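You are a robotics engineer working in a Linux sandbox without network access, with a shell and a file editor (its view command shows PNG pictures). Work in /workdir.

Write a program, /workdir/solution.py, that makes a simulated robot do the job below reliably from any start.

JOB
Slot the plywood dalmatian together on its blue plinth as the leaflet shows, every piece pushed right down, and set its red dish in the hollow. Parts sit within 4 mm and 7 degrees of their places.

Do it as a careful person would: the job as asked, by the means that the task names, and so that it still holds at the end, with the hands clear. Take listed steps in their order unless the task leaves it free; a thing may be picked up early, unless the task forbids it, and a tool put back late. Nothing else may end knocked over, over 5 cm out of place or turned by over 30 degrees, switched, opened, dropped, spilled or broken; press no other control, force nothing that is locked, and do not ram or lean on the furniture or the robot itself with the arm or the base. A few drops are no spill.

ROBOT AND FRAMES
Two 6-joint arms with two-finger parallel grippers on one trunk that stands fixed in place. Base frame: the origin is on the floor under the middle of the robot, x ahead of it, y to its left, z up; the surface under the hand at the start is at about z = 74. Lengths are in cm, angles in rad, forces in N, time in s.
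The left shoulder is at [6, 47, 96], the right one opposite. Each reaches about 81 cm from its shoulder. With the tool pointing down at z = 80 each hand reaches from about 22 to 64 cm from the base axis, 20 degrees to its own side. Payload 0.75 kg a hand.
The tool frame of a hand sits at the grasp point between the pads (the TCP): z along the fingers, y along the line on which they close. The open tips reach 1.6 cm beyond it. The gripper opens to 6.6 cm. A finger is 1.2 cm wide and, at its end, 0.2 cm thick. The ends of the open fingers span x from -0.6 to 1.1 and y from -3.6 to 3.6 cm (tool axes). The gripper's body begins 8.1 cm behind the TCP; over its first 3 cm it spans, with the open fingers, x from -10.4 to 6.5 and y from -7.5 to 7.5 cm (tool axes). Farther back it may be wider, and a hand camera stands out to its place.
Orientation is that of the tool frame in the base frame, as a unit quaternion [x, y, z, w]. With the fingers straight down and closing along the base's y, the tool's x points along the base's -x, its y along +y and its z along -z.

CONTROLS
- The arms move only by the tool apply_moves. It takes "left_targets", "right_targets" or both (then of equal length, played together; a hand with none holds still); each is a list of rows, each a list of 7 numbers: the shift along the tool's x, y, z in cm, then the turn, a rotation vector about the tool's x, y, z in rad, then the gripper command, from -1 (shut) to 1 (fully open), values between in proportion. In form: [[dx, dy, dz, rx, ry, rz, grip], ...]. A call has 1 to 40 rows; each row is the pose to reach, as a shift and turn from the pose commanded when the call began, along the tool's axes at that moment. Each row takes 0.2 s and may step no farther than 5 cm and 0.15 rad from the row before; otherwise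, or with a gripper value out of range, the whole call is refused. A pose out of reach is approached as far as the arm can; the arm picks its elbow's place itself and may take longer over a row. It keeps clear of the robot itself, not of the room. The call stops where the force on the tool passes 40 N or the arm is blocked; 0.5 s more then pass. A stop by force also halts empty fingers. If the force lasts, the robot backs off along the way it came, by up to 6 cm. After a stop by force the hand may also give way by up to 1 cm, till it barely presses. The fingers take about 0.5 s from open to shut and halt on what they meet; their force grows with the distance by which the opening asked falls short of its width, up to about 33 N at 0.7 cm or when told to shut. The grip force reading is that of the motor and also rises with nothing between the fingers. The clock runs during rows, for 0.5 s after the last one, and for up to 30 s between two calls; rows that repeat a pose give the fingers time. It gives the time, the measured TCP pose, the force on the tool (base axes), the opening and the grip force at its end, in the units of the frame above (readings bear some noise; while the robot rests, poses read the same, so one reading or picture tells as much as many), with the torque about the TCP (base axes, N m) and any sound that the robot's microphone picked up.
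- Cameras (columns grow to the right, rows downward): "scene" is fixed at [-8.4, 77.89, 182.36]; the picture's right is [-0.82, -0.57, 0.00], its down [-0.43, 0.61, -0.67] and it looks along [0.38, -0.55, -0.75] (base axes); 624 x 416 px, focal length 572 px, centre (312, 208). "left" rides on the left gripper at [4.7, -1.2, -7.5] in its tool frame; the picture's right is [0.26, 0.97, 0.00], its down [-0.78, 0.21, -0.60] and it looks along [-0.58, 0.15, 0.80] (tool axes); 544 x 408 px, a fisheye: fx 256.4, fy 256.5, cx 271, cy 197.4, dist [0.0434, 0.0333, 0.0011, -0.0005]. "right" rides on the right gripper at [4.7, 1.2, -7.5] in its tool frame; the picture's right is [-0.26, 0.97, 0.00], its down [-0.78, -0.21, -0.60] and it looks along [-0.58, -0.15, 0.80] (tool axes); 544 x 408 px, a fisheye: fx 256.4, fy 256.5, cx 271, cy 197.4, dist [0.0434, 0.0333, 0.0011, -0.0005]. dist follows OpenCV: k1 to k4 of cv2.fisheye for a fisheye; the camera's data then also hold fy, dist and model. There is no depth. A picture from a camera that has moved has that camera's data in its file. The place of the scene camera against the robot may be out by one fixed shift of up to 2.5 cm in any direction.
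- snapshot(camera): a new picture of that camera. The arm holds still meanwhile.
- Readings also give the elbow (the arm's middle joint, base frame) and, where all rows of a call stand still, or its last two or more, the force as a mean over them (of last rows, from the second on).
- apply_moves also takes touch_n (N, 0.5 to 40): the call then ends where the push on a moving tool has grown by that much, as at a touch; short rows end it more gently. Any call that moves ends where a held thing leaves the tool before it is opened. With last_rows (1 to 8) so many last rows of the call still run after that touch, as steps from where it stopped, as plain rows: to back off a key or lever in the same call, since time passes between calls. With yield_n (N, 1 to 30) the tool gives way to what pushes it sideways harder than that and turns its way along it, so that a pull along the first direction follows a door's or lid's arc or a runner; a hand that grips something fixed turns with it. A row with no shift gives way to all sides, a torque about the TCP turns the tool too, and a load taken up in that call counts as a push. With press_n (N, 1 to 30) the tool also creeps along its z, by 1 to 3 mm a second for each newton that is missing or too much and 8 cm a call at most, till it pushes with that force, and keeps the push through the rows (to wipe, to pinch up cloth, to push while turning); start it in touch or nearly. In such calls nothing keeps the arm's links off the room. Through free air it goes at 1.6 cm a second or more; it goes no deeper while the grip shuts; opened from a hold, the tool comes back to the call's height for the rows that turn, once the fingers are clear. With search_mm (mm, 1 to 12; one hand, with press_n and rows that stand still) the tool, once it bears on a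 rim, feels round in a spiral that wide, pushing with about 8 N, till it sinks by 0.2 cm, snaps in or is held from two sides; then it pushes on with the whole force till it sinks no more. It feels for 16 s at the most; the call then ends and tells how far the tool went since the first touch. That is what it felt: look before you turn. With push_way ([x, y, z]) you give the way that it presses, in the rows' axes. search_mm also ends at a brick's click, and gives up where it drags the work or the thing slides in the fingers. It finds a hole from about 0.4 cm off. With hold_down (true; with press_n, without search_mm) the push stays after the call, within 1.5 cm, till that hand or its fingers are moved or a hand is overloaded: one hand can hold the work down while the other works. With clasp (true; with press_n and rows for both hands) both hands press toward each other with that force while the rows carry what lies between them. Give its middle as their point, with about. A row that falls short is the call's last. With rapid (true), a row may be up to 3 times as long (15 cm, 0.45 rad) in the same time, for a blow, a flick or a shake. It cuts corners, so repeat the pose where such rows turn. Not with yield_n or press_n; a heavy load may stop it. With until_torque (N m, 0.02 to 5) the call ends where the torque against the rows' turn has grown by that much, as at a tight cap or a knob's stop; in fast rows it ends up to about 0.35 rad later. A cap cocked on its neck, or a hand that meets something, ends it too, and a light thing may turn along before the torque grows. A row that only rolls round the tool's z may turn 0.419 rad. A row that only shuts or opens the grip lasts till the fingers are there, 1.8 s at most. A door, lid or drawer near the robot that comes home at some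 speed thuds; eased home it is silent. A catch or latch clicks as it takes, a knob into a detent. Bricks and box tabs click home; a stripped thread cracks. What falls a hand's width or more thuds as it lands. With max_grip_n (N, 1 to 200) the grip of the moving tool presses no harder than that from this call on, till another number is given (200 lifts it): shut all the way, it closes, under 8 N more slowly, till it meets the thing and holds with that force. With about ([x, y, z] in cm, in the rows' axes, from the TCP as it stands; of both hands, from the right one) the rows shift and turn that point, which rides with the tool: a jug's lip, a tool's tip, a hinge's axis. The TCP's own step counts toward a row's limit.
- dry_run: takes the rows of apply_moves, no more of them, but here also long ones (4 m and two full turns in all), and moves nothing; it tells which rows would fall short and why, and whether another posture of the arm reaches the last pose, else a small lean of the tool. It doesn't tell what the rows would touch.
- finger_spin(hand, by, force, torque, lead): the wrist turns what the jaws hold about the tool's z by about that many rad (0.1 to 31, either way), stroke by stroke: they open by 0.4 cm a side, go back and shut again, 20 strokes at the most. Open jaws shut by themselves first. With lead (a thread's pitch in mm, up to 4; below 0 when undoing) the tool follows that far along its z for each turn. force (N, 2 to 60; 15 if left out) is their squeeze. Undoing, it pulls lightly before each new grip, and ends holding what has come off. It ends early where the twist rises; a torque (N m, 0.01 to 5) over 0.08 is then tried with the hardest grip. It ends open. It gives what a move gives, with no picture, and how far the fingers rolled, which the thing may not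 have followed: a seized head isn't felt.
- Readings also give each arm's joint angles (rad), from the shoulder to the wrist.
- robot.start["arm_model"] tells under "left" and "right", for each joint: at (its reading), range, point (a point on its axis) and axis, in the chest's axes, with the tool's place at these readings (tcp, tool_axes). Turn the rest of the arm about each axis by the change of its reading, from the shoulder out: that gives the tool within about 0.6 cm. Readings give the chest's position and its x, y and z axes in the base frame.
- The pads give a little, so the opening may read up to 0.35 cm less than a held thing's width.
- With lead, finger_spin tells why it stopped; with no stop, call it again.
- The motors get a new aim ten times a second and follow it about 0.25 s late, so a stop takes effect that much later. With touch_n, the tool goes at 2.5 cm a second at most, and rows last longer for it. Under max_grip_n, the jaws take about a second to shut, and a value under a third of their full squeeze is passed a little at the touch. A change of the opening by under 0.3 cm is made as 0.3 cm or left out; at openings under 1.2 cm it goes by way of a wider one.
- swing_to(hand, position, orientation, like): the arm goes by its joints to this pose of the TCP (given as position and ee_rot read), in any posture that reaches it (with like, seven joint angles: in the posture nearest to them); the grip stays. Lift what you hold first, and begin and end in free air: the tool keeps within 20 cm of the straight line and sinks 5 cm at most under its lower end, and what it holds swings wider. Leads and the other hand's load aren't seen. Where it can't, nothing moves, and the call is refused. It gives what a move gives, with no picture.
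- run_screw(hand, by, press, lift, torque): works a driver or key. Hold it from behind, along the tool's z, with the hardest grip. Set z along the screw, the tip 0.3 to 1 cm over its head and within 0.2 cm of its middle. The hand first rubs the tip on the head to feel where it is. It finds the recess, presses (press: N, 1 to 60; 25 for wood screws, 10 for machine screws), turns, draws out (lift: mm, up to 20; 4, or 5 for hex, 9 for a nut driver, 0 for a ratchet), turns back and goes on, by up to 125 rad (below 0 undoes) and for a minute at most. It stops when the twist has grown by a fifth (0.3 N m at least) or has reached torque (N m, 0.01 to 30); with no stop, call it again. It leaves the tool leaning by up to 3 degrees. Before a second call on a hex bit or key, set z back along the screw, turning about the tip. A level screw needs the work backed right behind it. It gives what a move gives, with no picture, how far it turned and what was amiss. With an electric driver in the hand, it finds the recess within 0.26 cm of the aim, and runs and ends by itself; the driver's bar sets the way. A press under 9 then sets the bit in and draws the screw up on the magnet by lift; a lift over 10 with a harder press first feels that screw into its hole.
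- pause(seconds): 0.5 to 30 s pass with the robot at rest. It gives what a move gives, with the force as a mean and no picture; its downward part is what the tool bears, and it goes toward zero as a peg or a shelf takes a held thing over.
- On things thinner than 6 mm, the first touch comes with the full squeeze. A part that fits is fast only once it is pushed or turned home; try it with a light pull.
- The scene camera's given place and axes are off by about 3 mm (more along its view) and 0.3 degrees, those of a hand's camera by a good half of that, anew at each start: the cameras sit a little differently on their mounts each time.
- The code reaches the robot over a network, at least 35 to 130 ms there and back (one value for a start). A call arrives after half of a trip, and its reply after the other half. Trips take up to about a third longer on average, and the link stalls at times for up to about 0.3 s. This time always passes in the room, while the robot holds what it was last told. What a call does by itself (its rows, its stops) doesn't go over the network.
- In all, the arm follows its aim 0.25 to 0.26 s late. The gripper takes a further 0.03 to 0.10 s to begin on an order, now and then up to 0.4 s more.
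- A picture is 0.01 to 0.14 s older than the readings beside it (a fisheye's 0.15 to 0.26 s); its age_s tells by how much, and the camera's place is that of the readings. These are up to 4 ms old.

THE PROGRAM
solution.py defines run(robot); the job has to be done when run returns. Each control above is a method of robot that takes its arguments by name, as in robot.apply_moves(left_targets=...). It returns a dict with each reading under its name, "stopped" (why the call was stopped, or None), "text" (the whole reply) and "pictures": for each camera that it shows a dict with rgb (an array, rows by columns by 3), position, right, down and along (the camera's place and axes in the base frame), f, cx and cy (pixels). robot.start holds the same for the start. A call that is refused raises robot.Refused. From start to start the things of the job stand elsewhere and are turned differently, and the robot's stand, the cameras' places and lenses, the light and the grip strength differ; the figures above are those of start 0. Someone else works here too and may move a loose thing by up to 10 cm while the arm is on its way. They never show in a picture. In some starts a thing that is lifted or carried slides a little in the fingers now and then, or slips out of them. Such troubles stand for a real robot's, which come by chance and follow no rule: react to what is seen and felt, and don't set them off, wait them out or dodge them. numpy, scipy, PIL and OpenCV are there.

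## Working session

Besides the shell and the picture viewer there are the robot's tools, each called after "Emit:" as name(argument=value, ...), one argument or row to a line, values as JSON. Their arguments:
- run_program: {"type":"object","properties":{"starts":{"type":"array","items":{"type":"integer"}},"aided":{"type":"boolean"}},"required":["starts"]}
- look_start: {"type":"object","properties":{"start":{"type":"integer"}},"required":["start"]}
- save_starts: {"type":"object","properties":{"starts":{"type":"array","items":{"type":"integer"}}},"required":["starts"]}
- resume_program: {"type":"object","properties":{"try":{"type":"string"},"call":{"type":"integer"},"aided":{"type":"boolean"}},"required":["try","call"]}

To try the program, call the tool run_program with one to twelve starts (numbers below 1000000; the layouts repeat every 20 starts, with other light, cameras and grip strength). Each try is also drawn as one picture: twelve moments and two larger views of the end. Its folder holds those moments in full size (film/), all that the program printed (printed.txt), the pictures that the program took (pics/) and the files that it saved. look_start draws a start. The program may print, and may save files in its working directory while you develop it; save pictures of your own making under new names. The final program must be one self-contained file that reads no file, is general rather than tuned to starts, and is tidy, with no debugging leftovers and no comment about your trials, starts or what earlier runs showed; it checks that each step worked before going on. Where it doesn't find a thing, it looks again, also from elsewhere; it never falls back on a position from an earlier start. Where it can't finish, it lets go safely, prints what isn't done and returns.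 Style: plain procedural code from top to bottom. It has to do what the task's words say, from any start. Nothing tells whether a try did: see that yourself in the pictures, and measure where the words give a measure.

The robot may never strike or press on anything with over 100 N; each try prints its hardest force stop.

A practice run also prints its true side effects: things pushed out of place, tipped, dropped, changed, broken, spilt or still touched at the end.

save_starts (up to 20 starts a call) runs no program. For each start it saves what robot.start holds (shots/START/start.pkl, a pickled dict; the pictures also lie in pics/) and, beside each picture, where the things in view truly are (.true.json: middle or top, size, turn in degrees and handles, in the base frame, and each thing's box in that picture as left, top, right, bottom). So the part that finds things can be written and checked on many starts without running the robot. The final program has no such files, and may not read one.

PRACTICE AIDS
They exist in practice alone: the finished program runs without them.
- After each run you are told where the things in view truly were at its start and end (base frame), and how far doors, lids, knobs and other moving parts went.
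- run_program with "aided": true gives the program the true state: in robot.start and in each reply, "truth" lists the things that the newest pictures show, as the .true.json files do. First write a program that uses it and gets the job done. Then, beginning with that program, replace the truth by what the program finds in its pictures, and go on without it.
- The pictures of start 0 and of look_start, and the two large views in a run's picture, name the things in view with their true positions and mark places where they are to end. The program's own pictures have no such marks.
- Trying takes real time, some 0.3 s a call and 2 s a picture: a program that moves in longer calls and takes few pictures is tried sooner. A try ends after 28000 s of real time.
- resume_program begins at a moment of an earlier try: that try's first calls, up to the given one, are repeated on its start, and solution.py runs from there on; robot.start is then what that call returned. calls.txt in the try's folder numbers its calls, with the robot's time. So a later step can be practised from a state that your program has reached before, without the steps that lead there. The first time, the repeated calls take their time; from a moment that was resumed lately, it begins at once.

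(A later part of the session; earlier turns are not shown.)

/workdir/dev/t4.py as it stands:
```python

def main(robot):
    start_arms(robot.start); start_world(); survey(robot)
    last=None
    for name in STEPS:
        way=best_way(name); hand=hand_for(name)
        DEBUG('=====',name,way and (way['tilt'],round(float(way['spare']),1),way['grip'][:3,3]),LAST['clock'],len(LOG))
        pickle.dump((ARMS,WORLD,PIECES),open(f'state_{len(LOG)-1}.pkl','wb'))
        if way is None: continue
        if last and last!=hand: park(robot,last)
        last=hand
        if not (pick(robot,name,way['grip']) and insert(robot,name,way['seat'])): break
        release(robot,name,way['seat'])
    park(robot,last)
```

View /tmp/c.png

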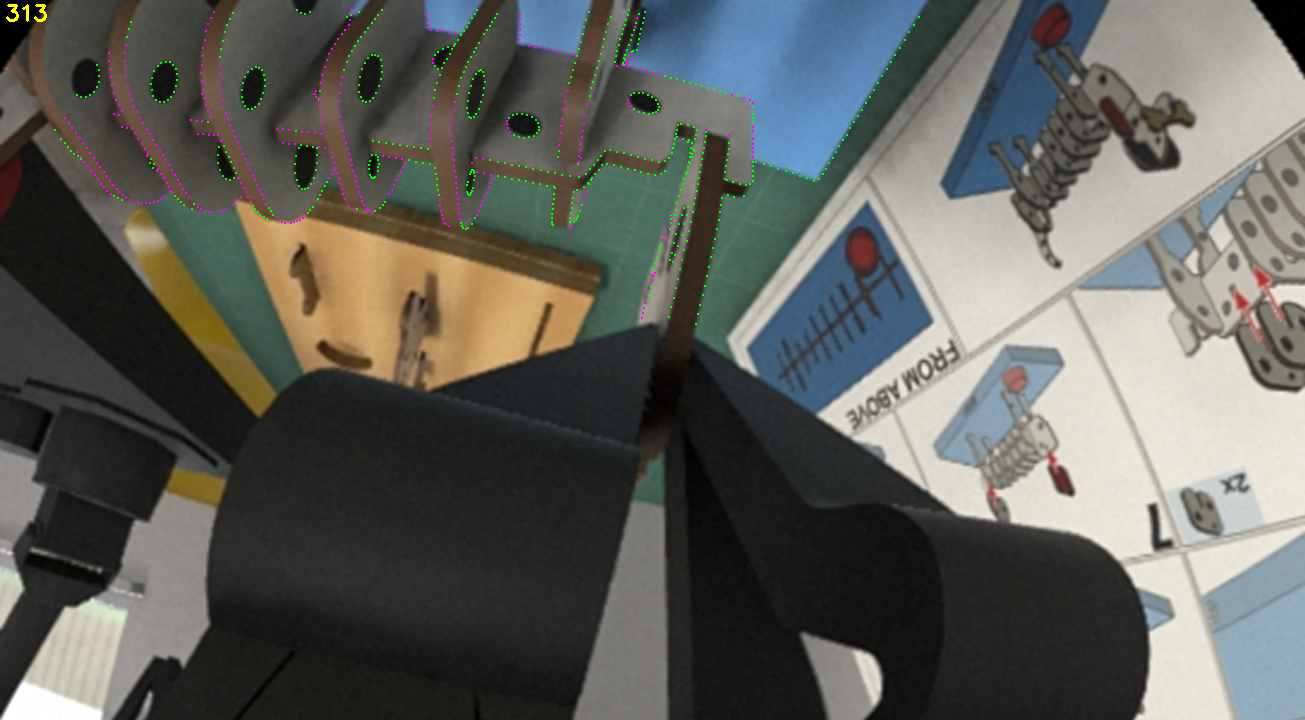

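```bash
cd /workdir; ls dev; cat dev/mk.sh; wc -l dev/p*.py dev/t4.py dev/tlog.py; cat dev/p0_head.py dev/p1_vision.py
```

```text
base0.py
ed.py
faces.py
feas.py
feas2.py
jl.py
kin.py
lib.py
mk.sh
off.py
p0_head.py
p1_vision.py
p2_arm.py
p3_parts.py
p4_motion.py
p5_world.py
p6_plan.py
p8_build.py
replay.py
show.py
t1.py
t2.py
t3.py
t4.py
t5.py
t6.py
tbase.py
tlog.py
view.py
cd /workdir/dev; cat p0_head.py p1_vision.py p2_arm.py p3_parts.py p4_motion.py p5_world.py p6_plan.py $(ls p7_*.py 2>/dev/null) p8_build.py tlog.py $1 > ../solution.py; python3 -m py_compile ../solution.py
    9 dev/p0_head.py
  342 dev/p1_vision.py
   50 dev/p2_arm.py
  165 dev/p3_parts.py
   87 dev/p4_motion.py
  224 dev/p5_world.py
  187 dev/p6_plan.py
  173 dev/p8_build.py
   14 dev/t4.py
   41 dev/tlog.py
 1292 total
import cv2
import numpy as np
from scipy.spatial.transform import Rotation as Rot

TABLE_Z = 74.0
PIXEL = 0.0
EDGE_NOISE = 1.2
HANDS = ('left', 'right')

# ---------------------------------------------------------------- geometry

def turn(axis, degrees):
    return Rot.from_euler(axis, degrees, degrees=True).as_matrix()


def pose(position=(0, 0, 0), rotation=np.eye(3)):
    T = np.eye(4)
    T[:3, :3], T[:3, 3] = rotation, position
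    return T


def inv(T):
    return pose(-T[:3, :3].T @ T[:3, 3], T[:3, :3].T)


def apply(T, points):
    return np.asarray(points, float) @ T[:3, :3].T + T[:3, 3]


def nudge(d):
    """The pose of a shift d[:3] and a rotation vector d[3:]."""
    return pose(d[:3], Rot.from_rotvec(d[3:]).as_matrix())


def gap(A, B):
    """Shift and rotation vector from pose A to pose B, in A's axes."""
    D = inv(A) @ B
    return np.r_[D[:3, 3], Rot.from_matrix(D[:3, :3]).as_rotvec()]


def unit(v):
    return v / np.maximum(np.linalg.norm(v, axis=-1, keepdims=True), 1e-9)


def spread(cm, degrees):
    return np.r_[np.ones(3) * cm, np.radians(np.ones(3) * degrees)]


# ---------------------------------------------------------------- shapes

COLOURS = {
    'unknown': (90, 90, 90), 'mat': (68, 112, 95), 'blue': (90, 145, 215), 'blue side': (42, 85, 135),
    'blue slot': (30, 50, 85), 'hollow': (70, 115, 175), 'wood': (200, 148, 88), 'wood side': (125, 85, 45),
    'wood slot': (60, 42, 28), 'white': (160, 155, 150), 'cut': (72, 52, 42), 'spot': (38, 36, 36),
    'red': (125, 34, 32), 'stud': (150, 105, 35), 'black': (38, 34, 34), 'tan': (120, 92, 50),
    'dish rim': (170, 55, 52), 'dish': (105, 28, 28)}
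LABEL = {name: k for k, name in enumerate(COLOURS)}
LOG_COLOURS = np.log(np.array(list(COLOURS.values())) + 25.0)


def circle(u, v, radius, n=20):
    a = np.arange(n) * 2 * np.pi / n
    return np.c_[u + radius * np.cos(a), v + radius * np.sin(a)]


def rectangle(u, v, width, height):
    return np.array([(-1, -1), (1, -1), (1, 1), (-1, 1)]) * (width / 2, height / 2) + (u, v)


def along_outline(outline, step):
    """Points spaced along a closed outline, with its direction at each."""
    points, ways = [], []
    for a, b in zip(outline, np.roll(outline, -1, 0)):
        n = max(1, round(np.linalg.norm(b - a) / step))
        points += [a + (b - a) * (k + 0.5) / n for k in range(n)]
        ways += [unit(b - a)] * n
    return np.array(points), np.array(ways)


def make_shape(outline, thick, face, side, marks=(), step=0.15):
    """A slab: an outline in (u, v), thick along w, with coloured marks. A symmetric one looks alike from behind."""
    outline = np.array(outline, float)
    low, high = outline.min(0), outline.max(0)
    flip = -1 if np.allclose(np.sort(outline[:, 0]), np.sort(-outline[:, 0])) else 1
    cell = 0.02
    chart = np.zeros(np.ceil((high - low)[::-1] / cell).astype(int) + 2, np.uint8)
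    points, ways = [], []
    for line, label, pitch in [(outline, face, step)] + [(m, name, min(step, 0.2)) for m, name in marks]:
        inside = chart > 0
        cv2.fillPoly(chart, [np.round((line - low) / cell * 8).astype(np.int32)], LABEL[label], shift=3)
        if line is not outline:
            chart[~inside] = 0
        p, t = along_outline(line, pitch)
        for w, sense in ((thick / 2, 1), (-thick / 2, flip)):
            points.append(np.c_[p * (sense, 1), np.full(len(p), w)])
            ways.append(np.c_[t * (sense, 1), np.zeros(len(p))])
    if len(outline) == 4:
        points.append([(u, v, w * thick) for u, v in outline for w in np.linspace(-0.35, 0.35, 5)])
        ways.append([(0, 0, 1)] * 20)
    return {'outline': outline, 'low': np.r_[low, -thick / 2], 'high': np.r_[high, thick / 2], 'cell': cell,
            'chart': chart, 'flip': flip, 'side': LABEL[side], 'points': np.concatenate(points),
            'ways': np.concatenate(ways)}


def cast(origin, rays, bodies):
    """Distance, colour label and body number of what each ray meets first."""
    far = np.full(len(rays), 500.0)
    label = np.zeros(len(rays), int)
    owner = np.full(len(rays), -1)
    t = (TABLE_Z - origin[2]) / np.minimum(rays[:, 2], -1e-6)
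    far[t < far], label[t < 500] = t[t < far], LABEL['mat']
    for number, (shape, T) in enumerate(bodies):
        o, d = apply(inv(T), origin), rays @ T[:3, :3]
        d = np.where(np.abs(d) < 1e-9, 1e-9, d)
        a, b = (shape['low'] - o) / d, (shape['high'] - o) / d
        first, last = np.minimum(a, b), np.maximum(a, b)
        k = np.nonzero((first.max(1) < last.min(1)) & (last.min(1) > 0) & (first.max(1) < far))[0]
        if not len(k):
            continue
        d, t0, t1 = d[k], first[k, 2], last[k, 2]
        on_face = (o[:2] + t0[:, None] * d[:, :2]) * (shape['flip'] if o[2] < 0 else 1, 1)
        cell = np.round((on_face - shape['low'][:2]) / shape['cell'])
        within = (cell >= 0).all(1) & (cell < shape['chart'].shape[::-1]).all(1) & (t0 > 0)
        cell = np.where(within[:, None], cell, 0).astype(int)
        met = np.where(within, shape['chart'][cell[:, 1], cell[:, 0]], 0)
        t = np.where(met > 0, t0, np.inf)
        m = np.nonzero(met == 0)[0]
        if len(m):
            start = shape['outline'] - o[:2]
            edge = np.roll(start, -1, 0) - start
            cross = d[m, :1] * edge[:, 1] - d[m, 1:2] * edge[:, 0] + 1e-12
            s = (start[:, 0] * edge[:, 1] - start[:, 1] * edge[:, 0]) / cross
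            f = (start[:, 0] * d[m, 1:2] - start[:, 1] * d[m, :1]) / cross
            good = (f >= 0) & (f <= 1) & (s > np.maximum(t0[m, None], 0)) & (s < t1[m, None])
            t[m], met[m] = np.where(good, s, np.inf).min(1), shape['side']
        nearer = t < far[k]
        k = k[nearer]
        far[k], label[k], owner[k] = t[nearer], met[nearer], number
    return far, label, owner


# ---------------------------------------------------------------- cameras

def to_pixels(lens, X):
    """Pixels of points given in the camera's axes."""
    r = np.maximum(np.hypot(X[..., 0], X[..., 1]), 1e-9)
    t = np.arctan2(r, X[..., 2])
    if 'dist' in lens:
        k, t2 = lens['dist'], np.minimum(t * t, 2.5)
        scale = t * (1 + t2 * (k[0] + t2 * (k[1] + t2 * (k[2] + t2 * k[3])))) / r
    else:
        scale = np.tan(np.minimum(t, 1.5)) / r
    return np.stack([lens['cx'] + PIXEL + lens['f'] * scale * X[..., 0],
                     lens['cy'] + PIXEL + lens.get('fy', lens['f']) * scale * X[..., 1]], -1)


def to_rays(lens, pixels):
    """Unit rays in the camera's axes through these pixels."""
    q = (pixels - (lens['cx'] + PIXEL, lens['cy'] + PIXEL)) / (lens['f'], lens.get('fy', lens['f']))
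    r = np.maximum(np.linalg.norm(q, axis=-1), 1e-9)
    t = np.arctan(r)
    if 'dist' in lens:
        k = lens['dist']
        grid = np.linspace(0, 1.5, 600)
        t = np.interp(r, grid * (1 + grid ** 2 * (k[0] + grid ** 2 * (k[1] + grid ** 2 * (k[2] + grid ** 2 * k[3])))), grid)
    return np.concatenate([q * (np.sin(t) / r)[..., None], np.cos(t)[..., None]], -1)


def camera_pose(picture):
    axes = np.array([picture['right'], picture['down'], picture['along']], float).T
    return pose(picture['position'], Rot.from_matrix(axes).as_matrix())


FINGER_HULLS = [
    np.array([(0.85, 0, 1.7), (0.85, 0.2, 1.7), (0.05, 0, 1.7), (0.05, 0.2, 1.7), (2.1, 0.2, -3.5), (2.1, 2.0, -3.5),
              (-2.7, 0.4, -5.5), (-2.7, 2.5, -5.5)]),
    np.array([(x, y, z) for x, z in [(2.6, -5.7), (2.75, -4.7), (2.2, -3.75), (1.2, -3.4), (-2.7, -5.5), (-2.7, -8)]
              for y in (0.2, 2.7)] + [(1.6, 0.2, -8), (1.6, 3.6, -8)])]


def free_pixels(picture, mount=None, opening=0.0):
    """Where the picture shows the room: not its rim, nor the hand's own fingers."""
    rows, columns = picture['rgb'].shape[:2]
    free = np.zeros((rows, columns), np.uint8)
    free[4:-4, 4:-4] = 1
    if mount is not None:
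        v, u = np.mgrid[:rows, :columns]
        free[(np.hypot(u - picture['cx'], v - picture['cy']) > 288) | (v > 375)] = 0
        fingers = np.zeros_like(free)
        for side in (-1, 1):
            for hull in FINGER_HULLS:
                P = apply(inv(mount), hull * (1, side, 1) + (0, side * opening / 2, 0))
                P = ((P[:, None] + P[None]) / 2).reshape(-1, 3)
                cv2.fillConvexPoly(fingers, cv2.convexHull(to_pixels(picture, P).astype(np.int32)), 1)
        free[cv2.dilate(fingers, np.ones((11, 11), np.uint8)) > 0] = 0
    return free > 0


# ---------------------------------------------------------------- fitting shapes to a picture

def read_at(image, pixels):
    p = pixels.astype(np.float32)
    return cv2.remap(image, p[..., 0], p[..., 1], cv2.INTER_LINEAR, borderMode=cv2.BORDER_REPLICATE)


def seen_edges(view, camera, bodies, wanted):
    """The edge points of the wanted bodies that the camera should see, with the step in colour across each."""
    lens, back = view['picture'], inv(camera)
    local = np.concatenate([bodies[k][0]['points'] for k in wanted])
    way = np.concatenate([bodies[k][0]['ways'] @ bodies[k][1][:3, :3].T for k in wanted])
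    world = np.concatenate([apply(bodies[k][1], bodies[k][0]['points']) for k in wanted])
    owner = np.concatenate([np.full(len(bodies[k][0]['points']), k) for k in wanted])
    pixel = to_pixels(lens, apply(back, world))
    tangent = (to_pixels(lens, apply(back, world + 0.01 * way)) - pixel) * 100
    at = np.clip(np.round(pixel).astype(int), 0, np.array(view['free'].shape[::-1]) - 1)
    k = np.nonzero(view['free'][at[:, 1], at[:, 0]])[0]
    sight = world[k] - camera[:3, 3]
    k = k[cast(camera[:3, 3], unit(sight), bodies)[0] > np.linalg.norm(sight, axis=1) - 0.06]
    heading = (np.arctan2(tangent[k, 1], tangent[k, 0]) // 0.8).astype(int) + 4
    k = k[np.unique(((at[k, 0] // 2) * 1000 + at[k, 1] // 2) * 10 + heading, return_index=True)[1]]
    normal = unit(tangent[k])[:, ::-1] * (1, -1)
    across = pixel[k, None] + normal[:, None] * np.array([-1.3, 1.3])[:, None]
    rays = to_rays(lens, across.reshape(-1, 2)) @ camera[:3, :3].T
    label = cast(camera[:3, 3], rays, bodies)[1].reshape(-1, 2)
    step = LOG_COLOURS[label[:, 1]] - LOG_COLOURS[label[:, 0]]
    good = (np.linalg.norm(step, axis=1) > 0.3) & (label > 0).all(1)
    k = k[good]
    return {'local': local[k], 'owner': owner[k], 'normal': normal[good], 'step': step[good], 'label': label[good]}


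def edge_motion(view, camera, bodies, edges, loose):
    """Pixels of the edge points, and how they move as the camera and each loose body are nudged."""
    X = np.zeros((len(edges['owner']), 3))
    J = np.zeros((len(X), 3, 6 + 6 * len(loose)))
    for k in np.unique(edges['owner']):
        m = edges['owner'] == k
        X[m] = apply(inv(camera) @ bodies[k][1], edges['local'][m])
    for column, (frame, members) in enumerate([(view['pivot'], None)] + loose):
        m = np.ones(len(X), bool) if members is None else np.isin(edges['owner'], members)
        F = frame if members is None else inv(camera) @ frame
        block = np.zeros((m.sum(), 3, 6))
        block[:, :, :3] = F[:3, :3]
        block[:, :, 3:] = np.cross(F[:3, :3].T[None], (X[m] - F[:3, 3])[:, None]).transpose(0, 2, 1)
        J[m, :, 6 * column:6 * column + 6] = -block if members is None else block
    pixel = to_pixels(view['picture'], X)
    D = np.stack([(to_pixels(view['picture'], X + 1e-3 * e) - pixel) * 1e3 for e in np.eye(3)], -1)
    return pixel, D @ J


def match_edges(view, pixel, edges, reach):
    """How far along its normal each edge point finds its edge in the picture, and how clear that edge is."""
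    s = np.arange(-np.ceil(reach) - 2, np.ceil(reach) + 2.1, 0.5)
    normal = edges['normal']
    line = pixel[:, None] + normal[:, None] * s[:, None]
    side = normal[:, None, ::-1] * (0.8, -0.8)
    profile = (read_at(view['log'], line + side) + read_at(view['log'], line - side)) / 2
    change = profile[:, 4:] - profile[:, :-4]
    s = s[2:-2]
    response = np.einsum('nsc,nc->ns', change, unit(edges['step']))
    response *= np.clip(response / (np.linalg.norm(change, axis=2) + 1e-6), 0, 1) ** 2
    response *= read_at(view['free'].astype(np.float32), line[:, 2:-2]) > 0.5
    peak = (response[:, 1:-1] >= response[:, :-2]) & (response[:, 1:-1] > response[:, 2:])
    expected = 0.4 * np.linalg.norm(edges['step'], axis=1)[:, None]
    score = peak * np.tanh(response[:, 1:-1] / expected) * np.exp(-0.5 * (s[1:-1] / (0.8 * reach)) ** 2)
    k, n = score.argmax(1) + 1, np.arange(len(pixel))
    a, b, c = response[n, k - 1], response[n, k], response[n, k + 1]
    shift = s[k] + 0.25 * np.clip((a - c) / np.minimum(a - 2 * b + c, -1e-6), -1, 1)
    clear = np.clip((b - 0.06) / np.minimum(expected[:, 0], 0.25), 0, 1) * (score.max(1) > 0)
    return shift, clear


def coarse_search(view, pixel, motion, edges, sigma):
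    """The nudge within about sigma that lays the edge points best on edges of the picture."""
    rng = np.random.default_rng(0)
    k = rng.permutation(len(pixel))[:350]
    pixel, motion = pixel[k], motion[k]
    template = (edges['normal'][k, :, None] * unit(edges['step'][k])[:, None]).reshape(-1, 6).astype(np.float32)
    size = np.linalg.norm(edges['step'][k], axis=1)
    mean, root = np.zeros(len(sigma)), np.diag(sigma)
    rows, columns = view['free'].shape
    for _ in range(9):
        wobble = np.sqrt(np.mean(np.sum((motion @ root) ** 2, axis=(1, 2))))
        if wobble < 1.2:
            break
        blur = float(np.clip(wobble / 5, 1.0, 5.0))
        soft = cv2.GaussianBlur(view['log'], (0, 0), blur)
        slope = np.concatenate([np.gradient(soft, axis=1), np.gradient(soft, axis=0)], 2) * (2.5 * blur + 1)
        slope *= view['free'][..., None]
        tries = mean + rng.standard_normal((1200, len(sigma))) @ root.T
        at = np.round(pixel + np.einsum('nij,kj->kni', motion, tries)).astype(int)
        found = slope[np.clip(at[..., 1], 0, rows - 1), np.clip(at[..., 0], 0, columns - 1)]
        score = np.tanh(np.einsum('knc,nc->kn', found, template) / (0.7 * size)).mean(1)
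        score -= 0.002 * ((tries / sigma) ** 2).sum(1)
        best = tries[np.argsort(-score)[:30]]
        mean = best[:10].mean(0)
        root = np.linalg.cholesky(0.8 * np.cov(best.T) + 0.15 * root @ root.T)
    return mean


def fit(view, camera, camera_sigma, bodies, wanted, loose=(), search=True):
    """Moves the camera and the loose groups of bodies until the wanted bodies' edges lie on the picture's.

    bodies: (shape, pose) pairs. loose: (frame, body numbers, sigma) for each group that may be off as one.
    Gives the camera, the bodies, each body's count of edge points and of those found, and the remaining doubt.
    """
    sigma = np.concatenate([camera_sigma] + [group[2] for group in loose]) + 1e-6
    x = np.zeros(len(sigma))

    def placed():
        moved, frames = list(bodies), []
        for n, (frame, members, _) in reversed(list(enumerate(loose))):
            shift = frame @ nudge(x[6 * n + 6:6 * n + 12]) @ inv(frame)
            frames = [(shift @ f if set(m) <= set(members) else f, m) for f, m in frames]
            frames.insert(0, (shift @ frame, members))
            for k in members:
                moved[k] = (moved[k][0], shift @ moved[k][1])
        return camera @ view['pivot'] @ nudge(x[:6]) @ inv(view['pivot']), moved, frames

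    result = {'camera': camera, 'frames': [group[0] for group in loose], 'bodies': list(bodies),
              'doubt': np.diag(sigma ** 2), 'hits': np.zeros(len(bodies)), 'count': np.zeros(len(bodies))}
    for stage, reach in enumerate([0] * search + [6, 4, 3, 2.5, 2, 2, 1.5, 1.5]):
        now, moved, frames = placed()
        if stage in (0, 1, 3, 6):
            edges = seen_edges(view, now, moved, wanted)
        if len(edges['owner']) < 12:
            return result
        pixel, motion = edge_motion(view, now, moved, edges, frames)
        if reach == 0:
            x += coarse_search(view, pixel, motion, edges, sigma)
            continue
        shift, clear = match_edges(view, pixel, edges, reach)
        A = np.einsum('ni,nij->nj', edges['normal'], motion)
        step = np.zeros(len(x))
        for _ in range(4):
            weight = clear / (1 + ((shift - A @ step) / (0.25 * reach)) ** 2) ** 2 / EDGE_NOISE ** 2
            H = A.T @ (A * weight[:, None]) + np.diag(sigma ** -2)
            step = np.linalg.solve(H, A.T @ (weight * shift) - x / sigma ** 2)
        x += step
    now, moved, frames = placed()
    hit = (clear > 0.3) & (np.abs(shift - A @ step) < 1.1)
    count = np.bincount(edges['owner'], minlength=len(bodies))
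    result.update(camera=now, frames=[f for f, _ in frames], bodies=moved, count=count, edges=edges, hit=hit,
                  hits=np.bincount(edges['owner'], hit, len(bodies)),
                  doubt=np.linalg.inv(H), pixel=pixel, rest=shift - A @ step)
    return result


def make_view(picture, mount=None, opening=0.0):
    smooth = cv2.GaussianBlur(picture['rgb'].astype(np.float32), (0, 0), 0.5)
    return {'picture': picture, 'log': np.log(smooth + 25), 'free': free_pixels(picture, mount, opening),
            'pivot': np.eye(4) if mount is None else inv(mount)}
```

```bash
cd /workdir; cat dev/p2_arm.py dev/p3_parts.py dev/p4_motion.py
```

```text
# ---------------------------------------------------------------- arm kinematics

SHOULDER = {'left': np.array([6.0, 47.0, 96.0]), 'right': np.array([6.0, -47.0, 96.0])}
SENSE = {'left': -1.0, 'right': 1.0}
UPPER_ARM = np.array([5.95, 0.0, 30.0])
FOREARM = 30.0
HAND = 19.98
DOWN = np.diag([-1.0, 1.0, -1.0])


def chain(hand, q):
    """The tool's pose at these six joint angles, with each joint's point and axis."""
    R, p = np.eye(3), SHOULDER[hand]
    points, axes = [], []
    for angle, axis, link in zip(q, 'zyyzyz', [0, UPPER_ARM, (0, 0, FOREARM), 0, 0, (0, 0, HAND)]):
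        way = np.array([0.0, 1.0, 0.0]) if axis == 'y' else np.array([0.0, 0.0, SENSE[hand]])
        points.append(p)
        axes.append(R @ way)
        R = R @ Rot.from_rotvec(way * angle).as_matrix()
        p = p + R @ (np.zeros(3) + link)
    return pose(p, R), np.array(points), np.array(axes)


def stretch(hand, T):
    """Distance from the shoulder to the wrist."""
    return np.linalg.norm(T[:3, 3] - HAND * T[:3, 2] - SHOULDER[hand])


def joints_for(hand, T):
    """Joint angles with the elbow up; a pose too far off gives those of the straight arm."""
    w = T[:3, 3] - HAND * T[:3, 2] - SHOULDER[hand]
    upper, offset = np.linalg.norm(UPPER_ARM), np.arctan2(UPPER_ARM[0], UPPER_ARM[2])
    bend = np.arccos(np.clip((w @ w - upper ** 2 - FOREARM ** 2) / (2 * upper * FOREARM), -1, 1))
    swing = np.arctan2(w[1], w[0])
    lift = np.arctan2(np.hypot(w[0], w[1]), w[2]) - np.arctan2(FOREARM * np.sin(bend), upper + FOREARM * np.cos(bend))
    M = Rot.from_euler('ZY', [swing, lift + bend]).as_matrix().T @ T[:3, :3]
    s = SENSE[hand]
    return np.array([s * swing, lift - offset, bend + offset, s * np.arctan2(M[1, 2], M[0, 2]),
                     np.arccos(np.clip(M[2, 2], -1, 1)), s * np.arctan2(M[2, 1], -M[2, 0])])


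def leaning(position, bearing, tilt):
    """A tool pose that points down, with the camera toward the bearing and the wrist tilted that way (degrees)."""
    return pose(position, turn('z', bearing - 180) @ turn('y', -tilt) @ DOWN)


def bearing_of(way):
    return np.degrees(np.arctan2(way[1], way[0]))


# ---------------------------------------------------------------- the kit

def pairs(text):
    return [tuple(float(x) for x in pair.split(',')) for pair in text.split()]


def mirrored(text):
    """A symmetric outline from its right half."""
    half = pairs(text)
    return half + [(-u, v) for u, v in reversed(half) if u > 0]


def slot(u, mouth, floor):
    """A chamfered slot in an outline that runs anticlockwise."""
    s = np.sign(floor - mouth)
    return [(u - 0.36 * s, mouth), (u - 0.215 * s, mouth + 0.28 * s), (u - 0.215 * s, floor),
            (u + 0.215 * s, floor), (u + 0.215 * s, mouth + 0.28 * s), (u + 0.36 * s, mouth)]


def spots(text, colour='spot'):
    """Ellipses, each given by its middle, its two radii and the angle of the first."""
    return [(circle(0, 0, 1) * (a, b) @ turn('z', angle)[:2, :2].T + (u, v), colour)
            for u, v, a, b, angle in pairs(text)]


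def plywood(outline, face='white', marks=()):
    return make_shape(outline, 0.4, face, 'cut', marks)


SHAPES = {
    'front legs': plywood(mirrored(
        '.95,6.75 1.12,6.65 1.2,6.45 1.2,2.25 .96,1.97 .9,1.83 .9,1.15 1.25,1.15 1.25,.31 1.45,0 2.44,0 2.65,.31 '
        '2.65,1.15 3,1.15 3,1.75 2.86,2.04 2.6,2.28 2.6,7.5 2.7,8 2.7,9.62 2.64,10 2.37,10.5 1.96,10.81 1.41,10.95 '
        '.36,10.95 .215,10.67 .215,9.15'),
        marks=spots('1.9,3.57,.28,.34,166 -1.89,5.15,.33,.39,12 1.69,7.75,.33,.39,122 -1.5,9.13,.42,.49,105')),
    'hind legs': plywood(mirrored(
        '.41,6.75 .61,6.56 .77,5.94 1.06,5.38 1.34,5.09 1.7,4.78 1.7,2.3 1.4,2.01 1.3,1.85 1.3,1.15 1.7,1.15 1.7,.31 '
        '1.9,0 2.9,0 3.1,.31 3.1,1.15 3.5,1.15 3.5,1.74 3.42,1.97 3.28,2.11 2.9,2.3 2.9,5.63 3.06,6.07 3.22,6.73 '
        '3.29,7.57 3.23,8.38 3.02,9.14 2.71,9.73 2.21,10.19 2.09,10.47 1.95,10.66 1.66,10.87 1.31,10.95 .36,10.95 '
        '.215,10.67 .215,9.15'),
        marks=spots('-2.29,3.75,.29,.34,101 2,6.75,.42,.49,9 -2,8.13,.5,.59,170 1.4,9.54,.33,.39,51')),
    'backbone': plywood(
        pairs('-11,6.4 -10.62,2.37 -9.45,0') + slot(-6, 0, 2) + slot(7.2, 0, 2) + pairs('10.8,0 10.98,2.85 10.78,3')
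        + slot(9.4, 3, 1.6) + pairs('7.87,3 7.6,3.9 7.4,4')
        + [p for u in (5, 2.8, 0.6, -1.6, -3.8) for p in slot(u, 4, 2)] + pairs('-5.8,4 -6.54,6.2 -6.7,6.4')
        + slot(-8.4, 6.4, 5),
        marks=spots('-.54,1,.41,.49,63 3.86,1,.41,.49,175 8.35,1.22,.33,.38,129 -4.92,1.2,.41,.49,131 '
                    '-9.21,2,.5,.59,42 1.66,2.6,.33,.39,29 -2.73,2.8,.33,.39,99 6.06,2.82,.33,.39,138 '
                    '-7.42,4.4,.41,.49,97')),
    'large rib': plywood(mirrored(
        '.215,3 .215,.28 .36,0 1.19,0 1.63,.07 2.05,.24 2.35,.46 2.69,.9 2.86,1.35 2.9,1.66 2.9,4.2 2.86,4.63 '
        '2.68,5.14 2.4,5.49 2.05,5.77 1.61,5.95 1.21,6'),
        marks=spots('-1.49,1.61,.33,.39,106 1.8,2.41,.5,.59,144 -.2,4,.25,.29,45 -1.7,4.2,.55,.64,58 1.2,5,.38,.44,7')),
    'small rib': plywood(mirrored(
        '.215,1.8 .215,.28 .36,0 1.2,.02 1.56,.15 1.74,.29 1.99,.62 2.1,1 2.1,3.3 2.04,3.68 1.81,4.06 1.46,4.31 '
        '1.15,4.4'),
        marks=spots('-1.2,1.41,.37,.44,175 1.09,3.01,.46,.54,164 -.8,3.6,.25,.29,89')),
    'collar': plywood(mirrored(
        '.215,1.2 .215,.28 .36,0 1.2,0 1.78,.17 2,.4 2.17,.72 2.3,1.2 2.3,3.93 2.15,4.49 1.98,4.75 1.71,4.96 1.3,5.1 '
        '.36,5.1 .215,4.82 .215,3.9'), 'red', spots('1.4,2.58,.3,.3,0 -1.4,2.58,.3,.3,0', 'stud')),
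    'rump': plywood(mirrored(
        '.215,1.8 .215,.28 .36,0 1.72,0 2.19,.16 2.46,.42 2.59,.74 2.59,2.47 2.47,2.94 1.56,5.08 1.34,5.33 1.07,5.46 '
        '.73,5.5 .36,5.5 .215,5.22 .215,4.4'),
        marks=spots('1.59,1.02,.29,.34,99 -1.4,2.01,.5,.59,128 1.19,3.21,.33,.39,6')),
    'tail': plywood(
        pairs('-1.55,.15 -1.43,0') + slot(-0.47, 0, 1.25)
        + pairs('.95,0 1.09,.1 1.09,2 1.33,2.73 1.48,3.27 1.55,3.98 1.54,4.44 1.39,5.19 1.17,5.69 .77,6.38 .45,6.6 '
                '.24,6.59 .06,6.48 .02,6.27 .33,5.73 .52,5.25 .59,4.68 .5,3.98 .39,3.6 .15,3.1 -.31,2.5 -.63,2.2 '
                '-.93,2.01 -1.49,1.96 -1.55,1.78'),
        marks=spots('.63,3,.34,.4,73 1.04,4.58,.26,.3,166 .45,6.15,.42,.42,0')),
    'head': plywood(
        pairs('-3.83,4.43 -3.9,4.06 -3.89,3.27 -3.77,2.92 -3.51,2.66 -3.28,2.56 -2.9,2.53 -.95,2.53 -.62,2.32 -.49,2 '
              '-.49,0') + slot(1.92, 0, 1.4)
        + pairs('3.52,0 3.52,3.11 3.59,3.41 3.79,3.77 3.9,4.48 3.78,5.11 3.42,5.74 2.88,6.21 2.18,6.52')
        + slot(1.53, 6.58, 5) + pairs('.5,6.51 -.2,6.2 -.66,5.83 -1.12,5.14 -1.31,4.94 -1.51,4.85')
        + slot(-2.27, 4.84, 4.34) + pairs('-3.21,4.84 -3.46,4.78 -3.69,4.62'),
        marks=spots('1.01,1.64,.42,.5,20 -.88,3.34,.21,.25,120 2.92,3.63,.42,.5,97 -3.6,4.26,.45,.5,153 .03,5.03,.32,.32,0')),
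    'bone': plywood(mirrored(
        '.215,1.4 .215,1 .36,.75 1.6,.75 1.65,.3 1.9,.06 2.25,0 2.6,.1 2.9,.4 3,.78 2.9,1.15 2.7,1.45 2.9,1.75 3,2.12 '
        '2.9,2.5 2.6,2.8 2.25,2.9 1.9,2.84 1.65,2.6 1.6,2.15'), 'tan'),
    'ears': plywood(mirrored(
        '.215,1.95 .215,1.07 .36,.8 1.26,.8 1.4,.67 1.68,.26 2,.02 2.6,0 2.79,.11 3,.43 3.13,.87 3.19,1.43 3.13,2.11 '
        '2.98,2.77 2.65,3.49 2.35,3.85 2.06,4.06 1.7,4.1 1.43,4.04 1.14,4.1'), 'black'),
    'dish': make_shape(circle(0, 0, 2.15, 32), 2.4, 'dish rim', 'dish', [(circle(0, 0, 1.85, 32), 'dish')], 0.3),
    'plinth': make_shape(
        rectangle(0, 0, 30, 13), 2.8, 'blue', 'blue side',
        [(rectangle(u, side * v, 0.68, 1.68), 'blue slot') for u, v in ((-6.4, 1.95), (6.8, 2.4)) for side in (1, -1)]
        + [(circle(-11.17, -3.29, 2.35, 32), 'hollow')], 0.3),
    'rack': make_shape(rectangle(0, 0, 24, 21), 2.4, 'wood', 'wood side', step=0.3)}

UPRIGHT = turn('x', 90)

# Each rack's pieces, with their places (u, v) on it.
RACKS = {
    'left rack': {'hind legs': (-7.2, 8.25), 'front legs': (1.0, 8.25), 'rump': (8.2, 8.25),
                  'large rib a': (-7.15, 0.75), 'small rib a': (0.85, 0.75), 'large rib b': (8.1, 0.75),
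                  'ears': (-7.2, -6.75), 'large rib c': (1.05, -6.75), 'small rib b': (8.2, -6.75)},
    'right rack': {'backbone': (0.0, 8.25), 'head': (-6.2, 0.75), 'tail': (2.2, 0.75), 'collar': (8.45, 0.75),
                   'bone': (-6.25, -6.75), 'dish': (5.0, -5.8)}}


def kind_of(name):
    return name[:-2] if 'rib' in name else name.split()[-1] if 'rack' in name else name


def racked(rack, name):
    """A piece's pose on its rack."""
    u, v = RACKS[rack][name]
    return pose((u, v, 1.2)) if name == 'dish' else pose((u, v, 0), UPRIGHT)


# The leaflet's steps. For each piece: its place (u, z) on the plinth and the pieces that it slots into.
STEPS = {
    'dish': (-11.17, 2.05, ()),
    'front legs': (-6.4, 0.25, ()),
    'hind legs': (6.8, 0.25, ()),
    'backbone': (-0.4, 7.4, ('front legs', 'hind legs')),
    'large rib a': (-4.2, 6.4, ('backbone',)),
    'large rib b': (-2.0, 6.4, ('backbone',)),
    'large rib c': (0.2, 6.4, ('backbone',)),
    'small rib a': (2.4, 7.6, ('backbone',)),
    'small rib b': (4.6, 7.6, ('backbone',)),
    'collar': (-8.8, 11.2, ('backbone',)),
    'rump': (9.0, 7.2, ('backbone',)),
    'tail': (9.47, 10.35, ('rump',)),
    'head': (-10.72, 13.7, ('collar',)),
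    'bone': (-12.99, 16.64, ('head',)),
    'ears': (-9.19, 16.75, ('head',))}

# For each kind of piece: the points (u, v) that have to meet their slots, and the heights above its place at
# which it can catch on a rim: first where the two slots' mouths meet, then where a mouth meets a slot's floor.
JOINTS = {
    'dish': ([(0, 0)], [0.55]), 'front legs': ([(-1.95, 0), (1.95, 0)], [1.15]),
    'hind legs': ([(-2.4, 0), (2.4, 0)], [1.15]), 'backbone': ([(-6, 2), (7.2, 2)], [3.8, 2.0]),
    'large rib': ([(0, 3)], [5.0, 3.0, 2.0]), 'small rib': ([(0, 1.8)], [3.8, 2.0]),
    'collar': ([(0, 1.2)], [2.6, 1.4]), 'rump': ([(0, 1.8)], [3.2, 1.8]), 'tail': ([(-0.47, 1.25)], [2.35, 1.25]),
    'head': ([(1.92, 1.4)], [2.6, 1.4]), 'bone': ([(0, 1.4)], [1.15, 0.65]), 'ears': ([(0, 1.95)], [2.73, 1.58])}
LENGTHWISE = ('backbone', 'tail', 'head')
HOLLOW_V = -3.29

# Where the fingertips go on each kind of piece: (u, v, the way along u that the wrist leans).
GRIPS = {
    'front legs': [(0.3, 8.0, 1)], 'hind legs': [(0.3, 8.0, 1)], 'large rib': [(1.2, 4.0, 1)],
    'small rib': [(1.1, 2.7, 1)], 'collar': [(0.7, 3.2, 1)], 'rump': [(0.5, 3.8, 1)], 'ears': [(1.2, 2.2, 1)],
    'bone': [(2.0, 1.6, 1)], 'head': [(0.3, 4.0, -1), (2.2, 4.0, 1)], 'tail': [(1.2, 3.3, -1), (0.5, 3.3, 1)],
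    'backbone': [(0.2, 1.9, -1), (-2.0, 1.9, -1), (-6.9, 4.4, -1), (-1.2, 1.9, 1), (3.2, 1.9, 1), (5.5, 1.9, 1)]}
FINGERTIP = np.array([0.45, 0.0, 1.65])


def seated(name, way=1):
    """A piece's pose on the plinth; a piece that stands across the dog may face either way."""
    u, z = STEPS[name][:2]
    if name == 'dish':
        return pose((u, HOLLOW_V, z), turn('z', way))
    return pose((u, 0, z), UPRIGHT if name in LENGTHWISE else turn('z', 90 * way) @ UPRIGHT)


def joint_points(name):
    return np.array([(u, v, 0) for u, v in JOINTS[kind_of(name)][0]])


def hand_for(name):
    return 'left' if name in RACKS['left rack'] else 'right'


# ---------------------------------------------------------------- moving the soft arms

ARMS = {}
FULL_OPENING = 6.6
FRICTION_LAG = np.array([5, 12, 5, 3, 3, 5]) * 1e-3
LEAST_MOVE = np.array([1.5, 2, 2, 3, 3, 3]) * 1e-3
JOINT_NOISE = np.array([2, 2.5, 5, 3, 4, 3]) * 1e-3


def note_readings(reply):
    for hand in HANDS:
        arm = ARMS[hand]
        arm['read'] = pose(reply[hand + '_position'], Rot.from_quat(reply[hand + '_ee_rot']).as_matrix())
        arm['q'] = joints_for(hand, arm['read'])
        arm['opening'] = reply[hand + '_gripper_width']


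def start_arms(start):
    """Each joint rests off its command by a sag, and by a lag against the way it moved: 'trail' learns both."""
    for hand in HANDS:
        ARMS[hand] = {'grip': FULL_OPENING, 'trail': np.c_[np.zeros(6), FRICTION_LAG], 'residue': np.eye(4),
                      'trail doubt': np.tile(np.diag([8e-3, 2e-3]) ** 2, (6, 1, 1)), 'way': np.zeros(6),
                      'midplane': 0.0}
    note_readings(start)
    for arm in ARMS.values():
        arm['command'] = arm['q'].copy()


def learn_trail(arm, moved, travel):
    arm['trail doubt'] += np.diag([1.2e-2, 2e-3]) ** 2 * min(travel, 0.5) + np.diag([8e-4, 2e-4]) ** 2
    for j in np.nonzero(moved)[0]:
        h, P = np.array([1, -arm['way'][j]]), arm['trail doubt'][j]
        gain = P @ h / (h @ P @ h + JOINT_NOISE[j] ** 2)
        arm['trail'][j] += gain * (arm['q'][j] - arm['command'][j] - h @ arm['trail'][j])
        P -= np.outer(gain, h @ P)
    arm['trail'][:, 1] = np.clip(arm['trail'][:, 1], 0.6 * FRICTION_LAG, 1.7 * FRICTION_LAG)


def send(robot, hand, commands, **options):
    """Plays these joint commands, split into rows that are short enough. Tells whether they ran to their end."""
    arm = ARMS[hand]
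    rows = [arm['command']]
    for q in commands:
        d = gap(chain(hand, rows[-1])[0], chain(hand, q)[0])
        n = int(max(np.linalg.norm(d[:3]) / 4, np.linalg.norm(d[3:]) / 0.12)) + 1
        rows += list(np.linspace(rows[-1], q, n + 1)[1:])
    grip = float(np.clip(2 * arm['grip'] / FULL_OPENING - 1, -1, 1))
    for first in range(1, len(rows), 40):
        base = chain(hand, arm['command'])[0]
        targets = [gap(base, chain(hand, q)[0]).tolist() + [grip] for q in rows[first:first + 40]]
        reply = robot.apply_moves(**{hand + '_targets': targets}, **options)
        note_readings(reply)
        arm['command'] = rows[first:first + 40][-1]
        if reply['stopped'] or 'as far as' in reply['text']:
            arm['command'] = arm['q'] - arm['trail'][:, 0]
            arm['trail doubt'][:, 0, 0] += 8e-3 ** 2
            return False
    return True


def follow(robot, hand, path, free=True, **options):
    """Moves the joints through these readings, leading each joint by its sag and lag."""
    arm = ARMS[hand]
    sag, lag = arm['trail'].T
    begin = last = arm['q']
    commands, slid = [arm['command']], np.zeros(6)
    for q in path:
        moves = np.abs(q - last) > LEAST_MOVE
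        way = np.where(moves, np.sign(q - last), arm['way'])
        lead = np.where(moves, way * lag - sag, commands[-1] - last)
        if (way != arm['way']).any():
            commands.append(np.where(way != arm['way'], last + lead, commands[-1]))
        slid = np.where(way == arm['way'], slid, 0) + moves * np.abs(q - last)
        last, arm['way'] = np.where(moves, q, last), way
        commands.append(np.where(moves, q + lead, commands[-1]))
    arrived = send(robot, hand, commands[1:] + commands[-1:], **options)
    if arrived and free:
        slid = np.minimum(slid, np.abs(arm['q'] - begin) + 0.02 * (len(path) > 1))
        learn_trail(arm, slid > 3e-3, np.abs(arm['q'] - begin)[:3].sum())
    return arrived


def set_grip(robot, hand, opening, **options):
    ARMS[hand]['grip'] = opening
    send(robot, hand, [ARMS[hand]['command']], **options)
```

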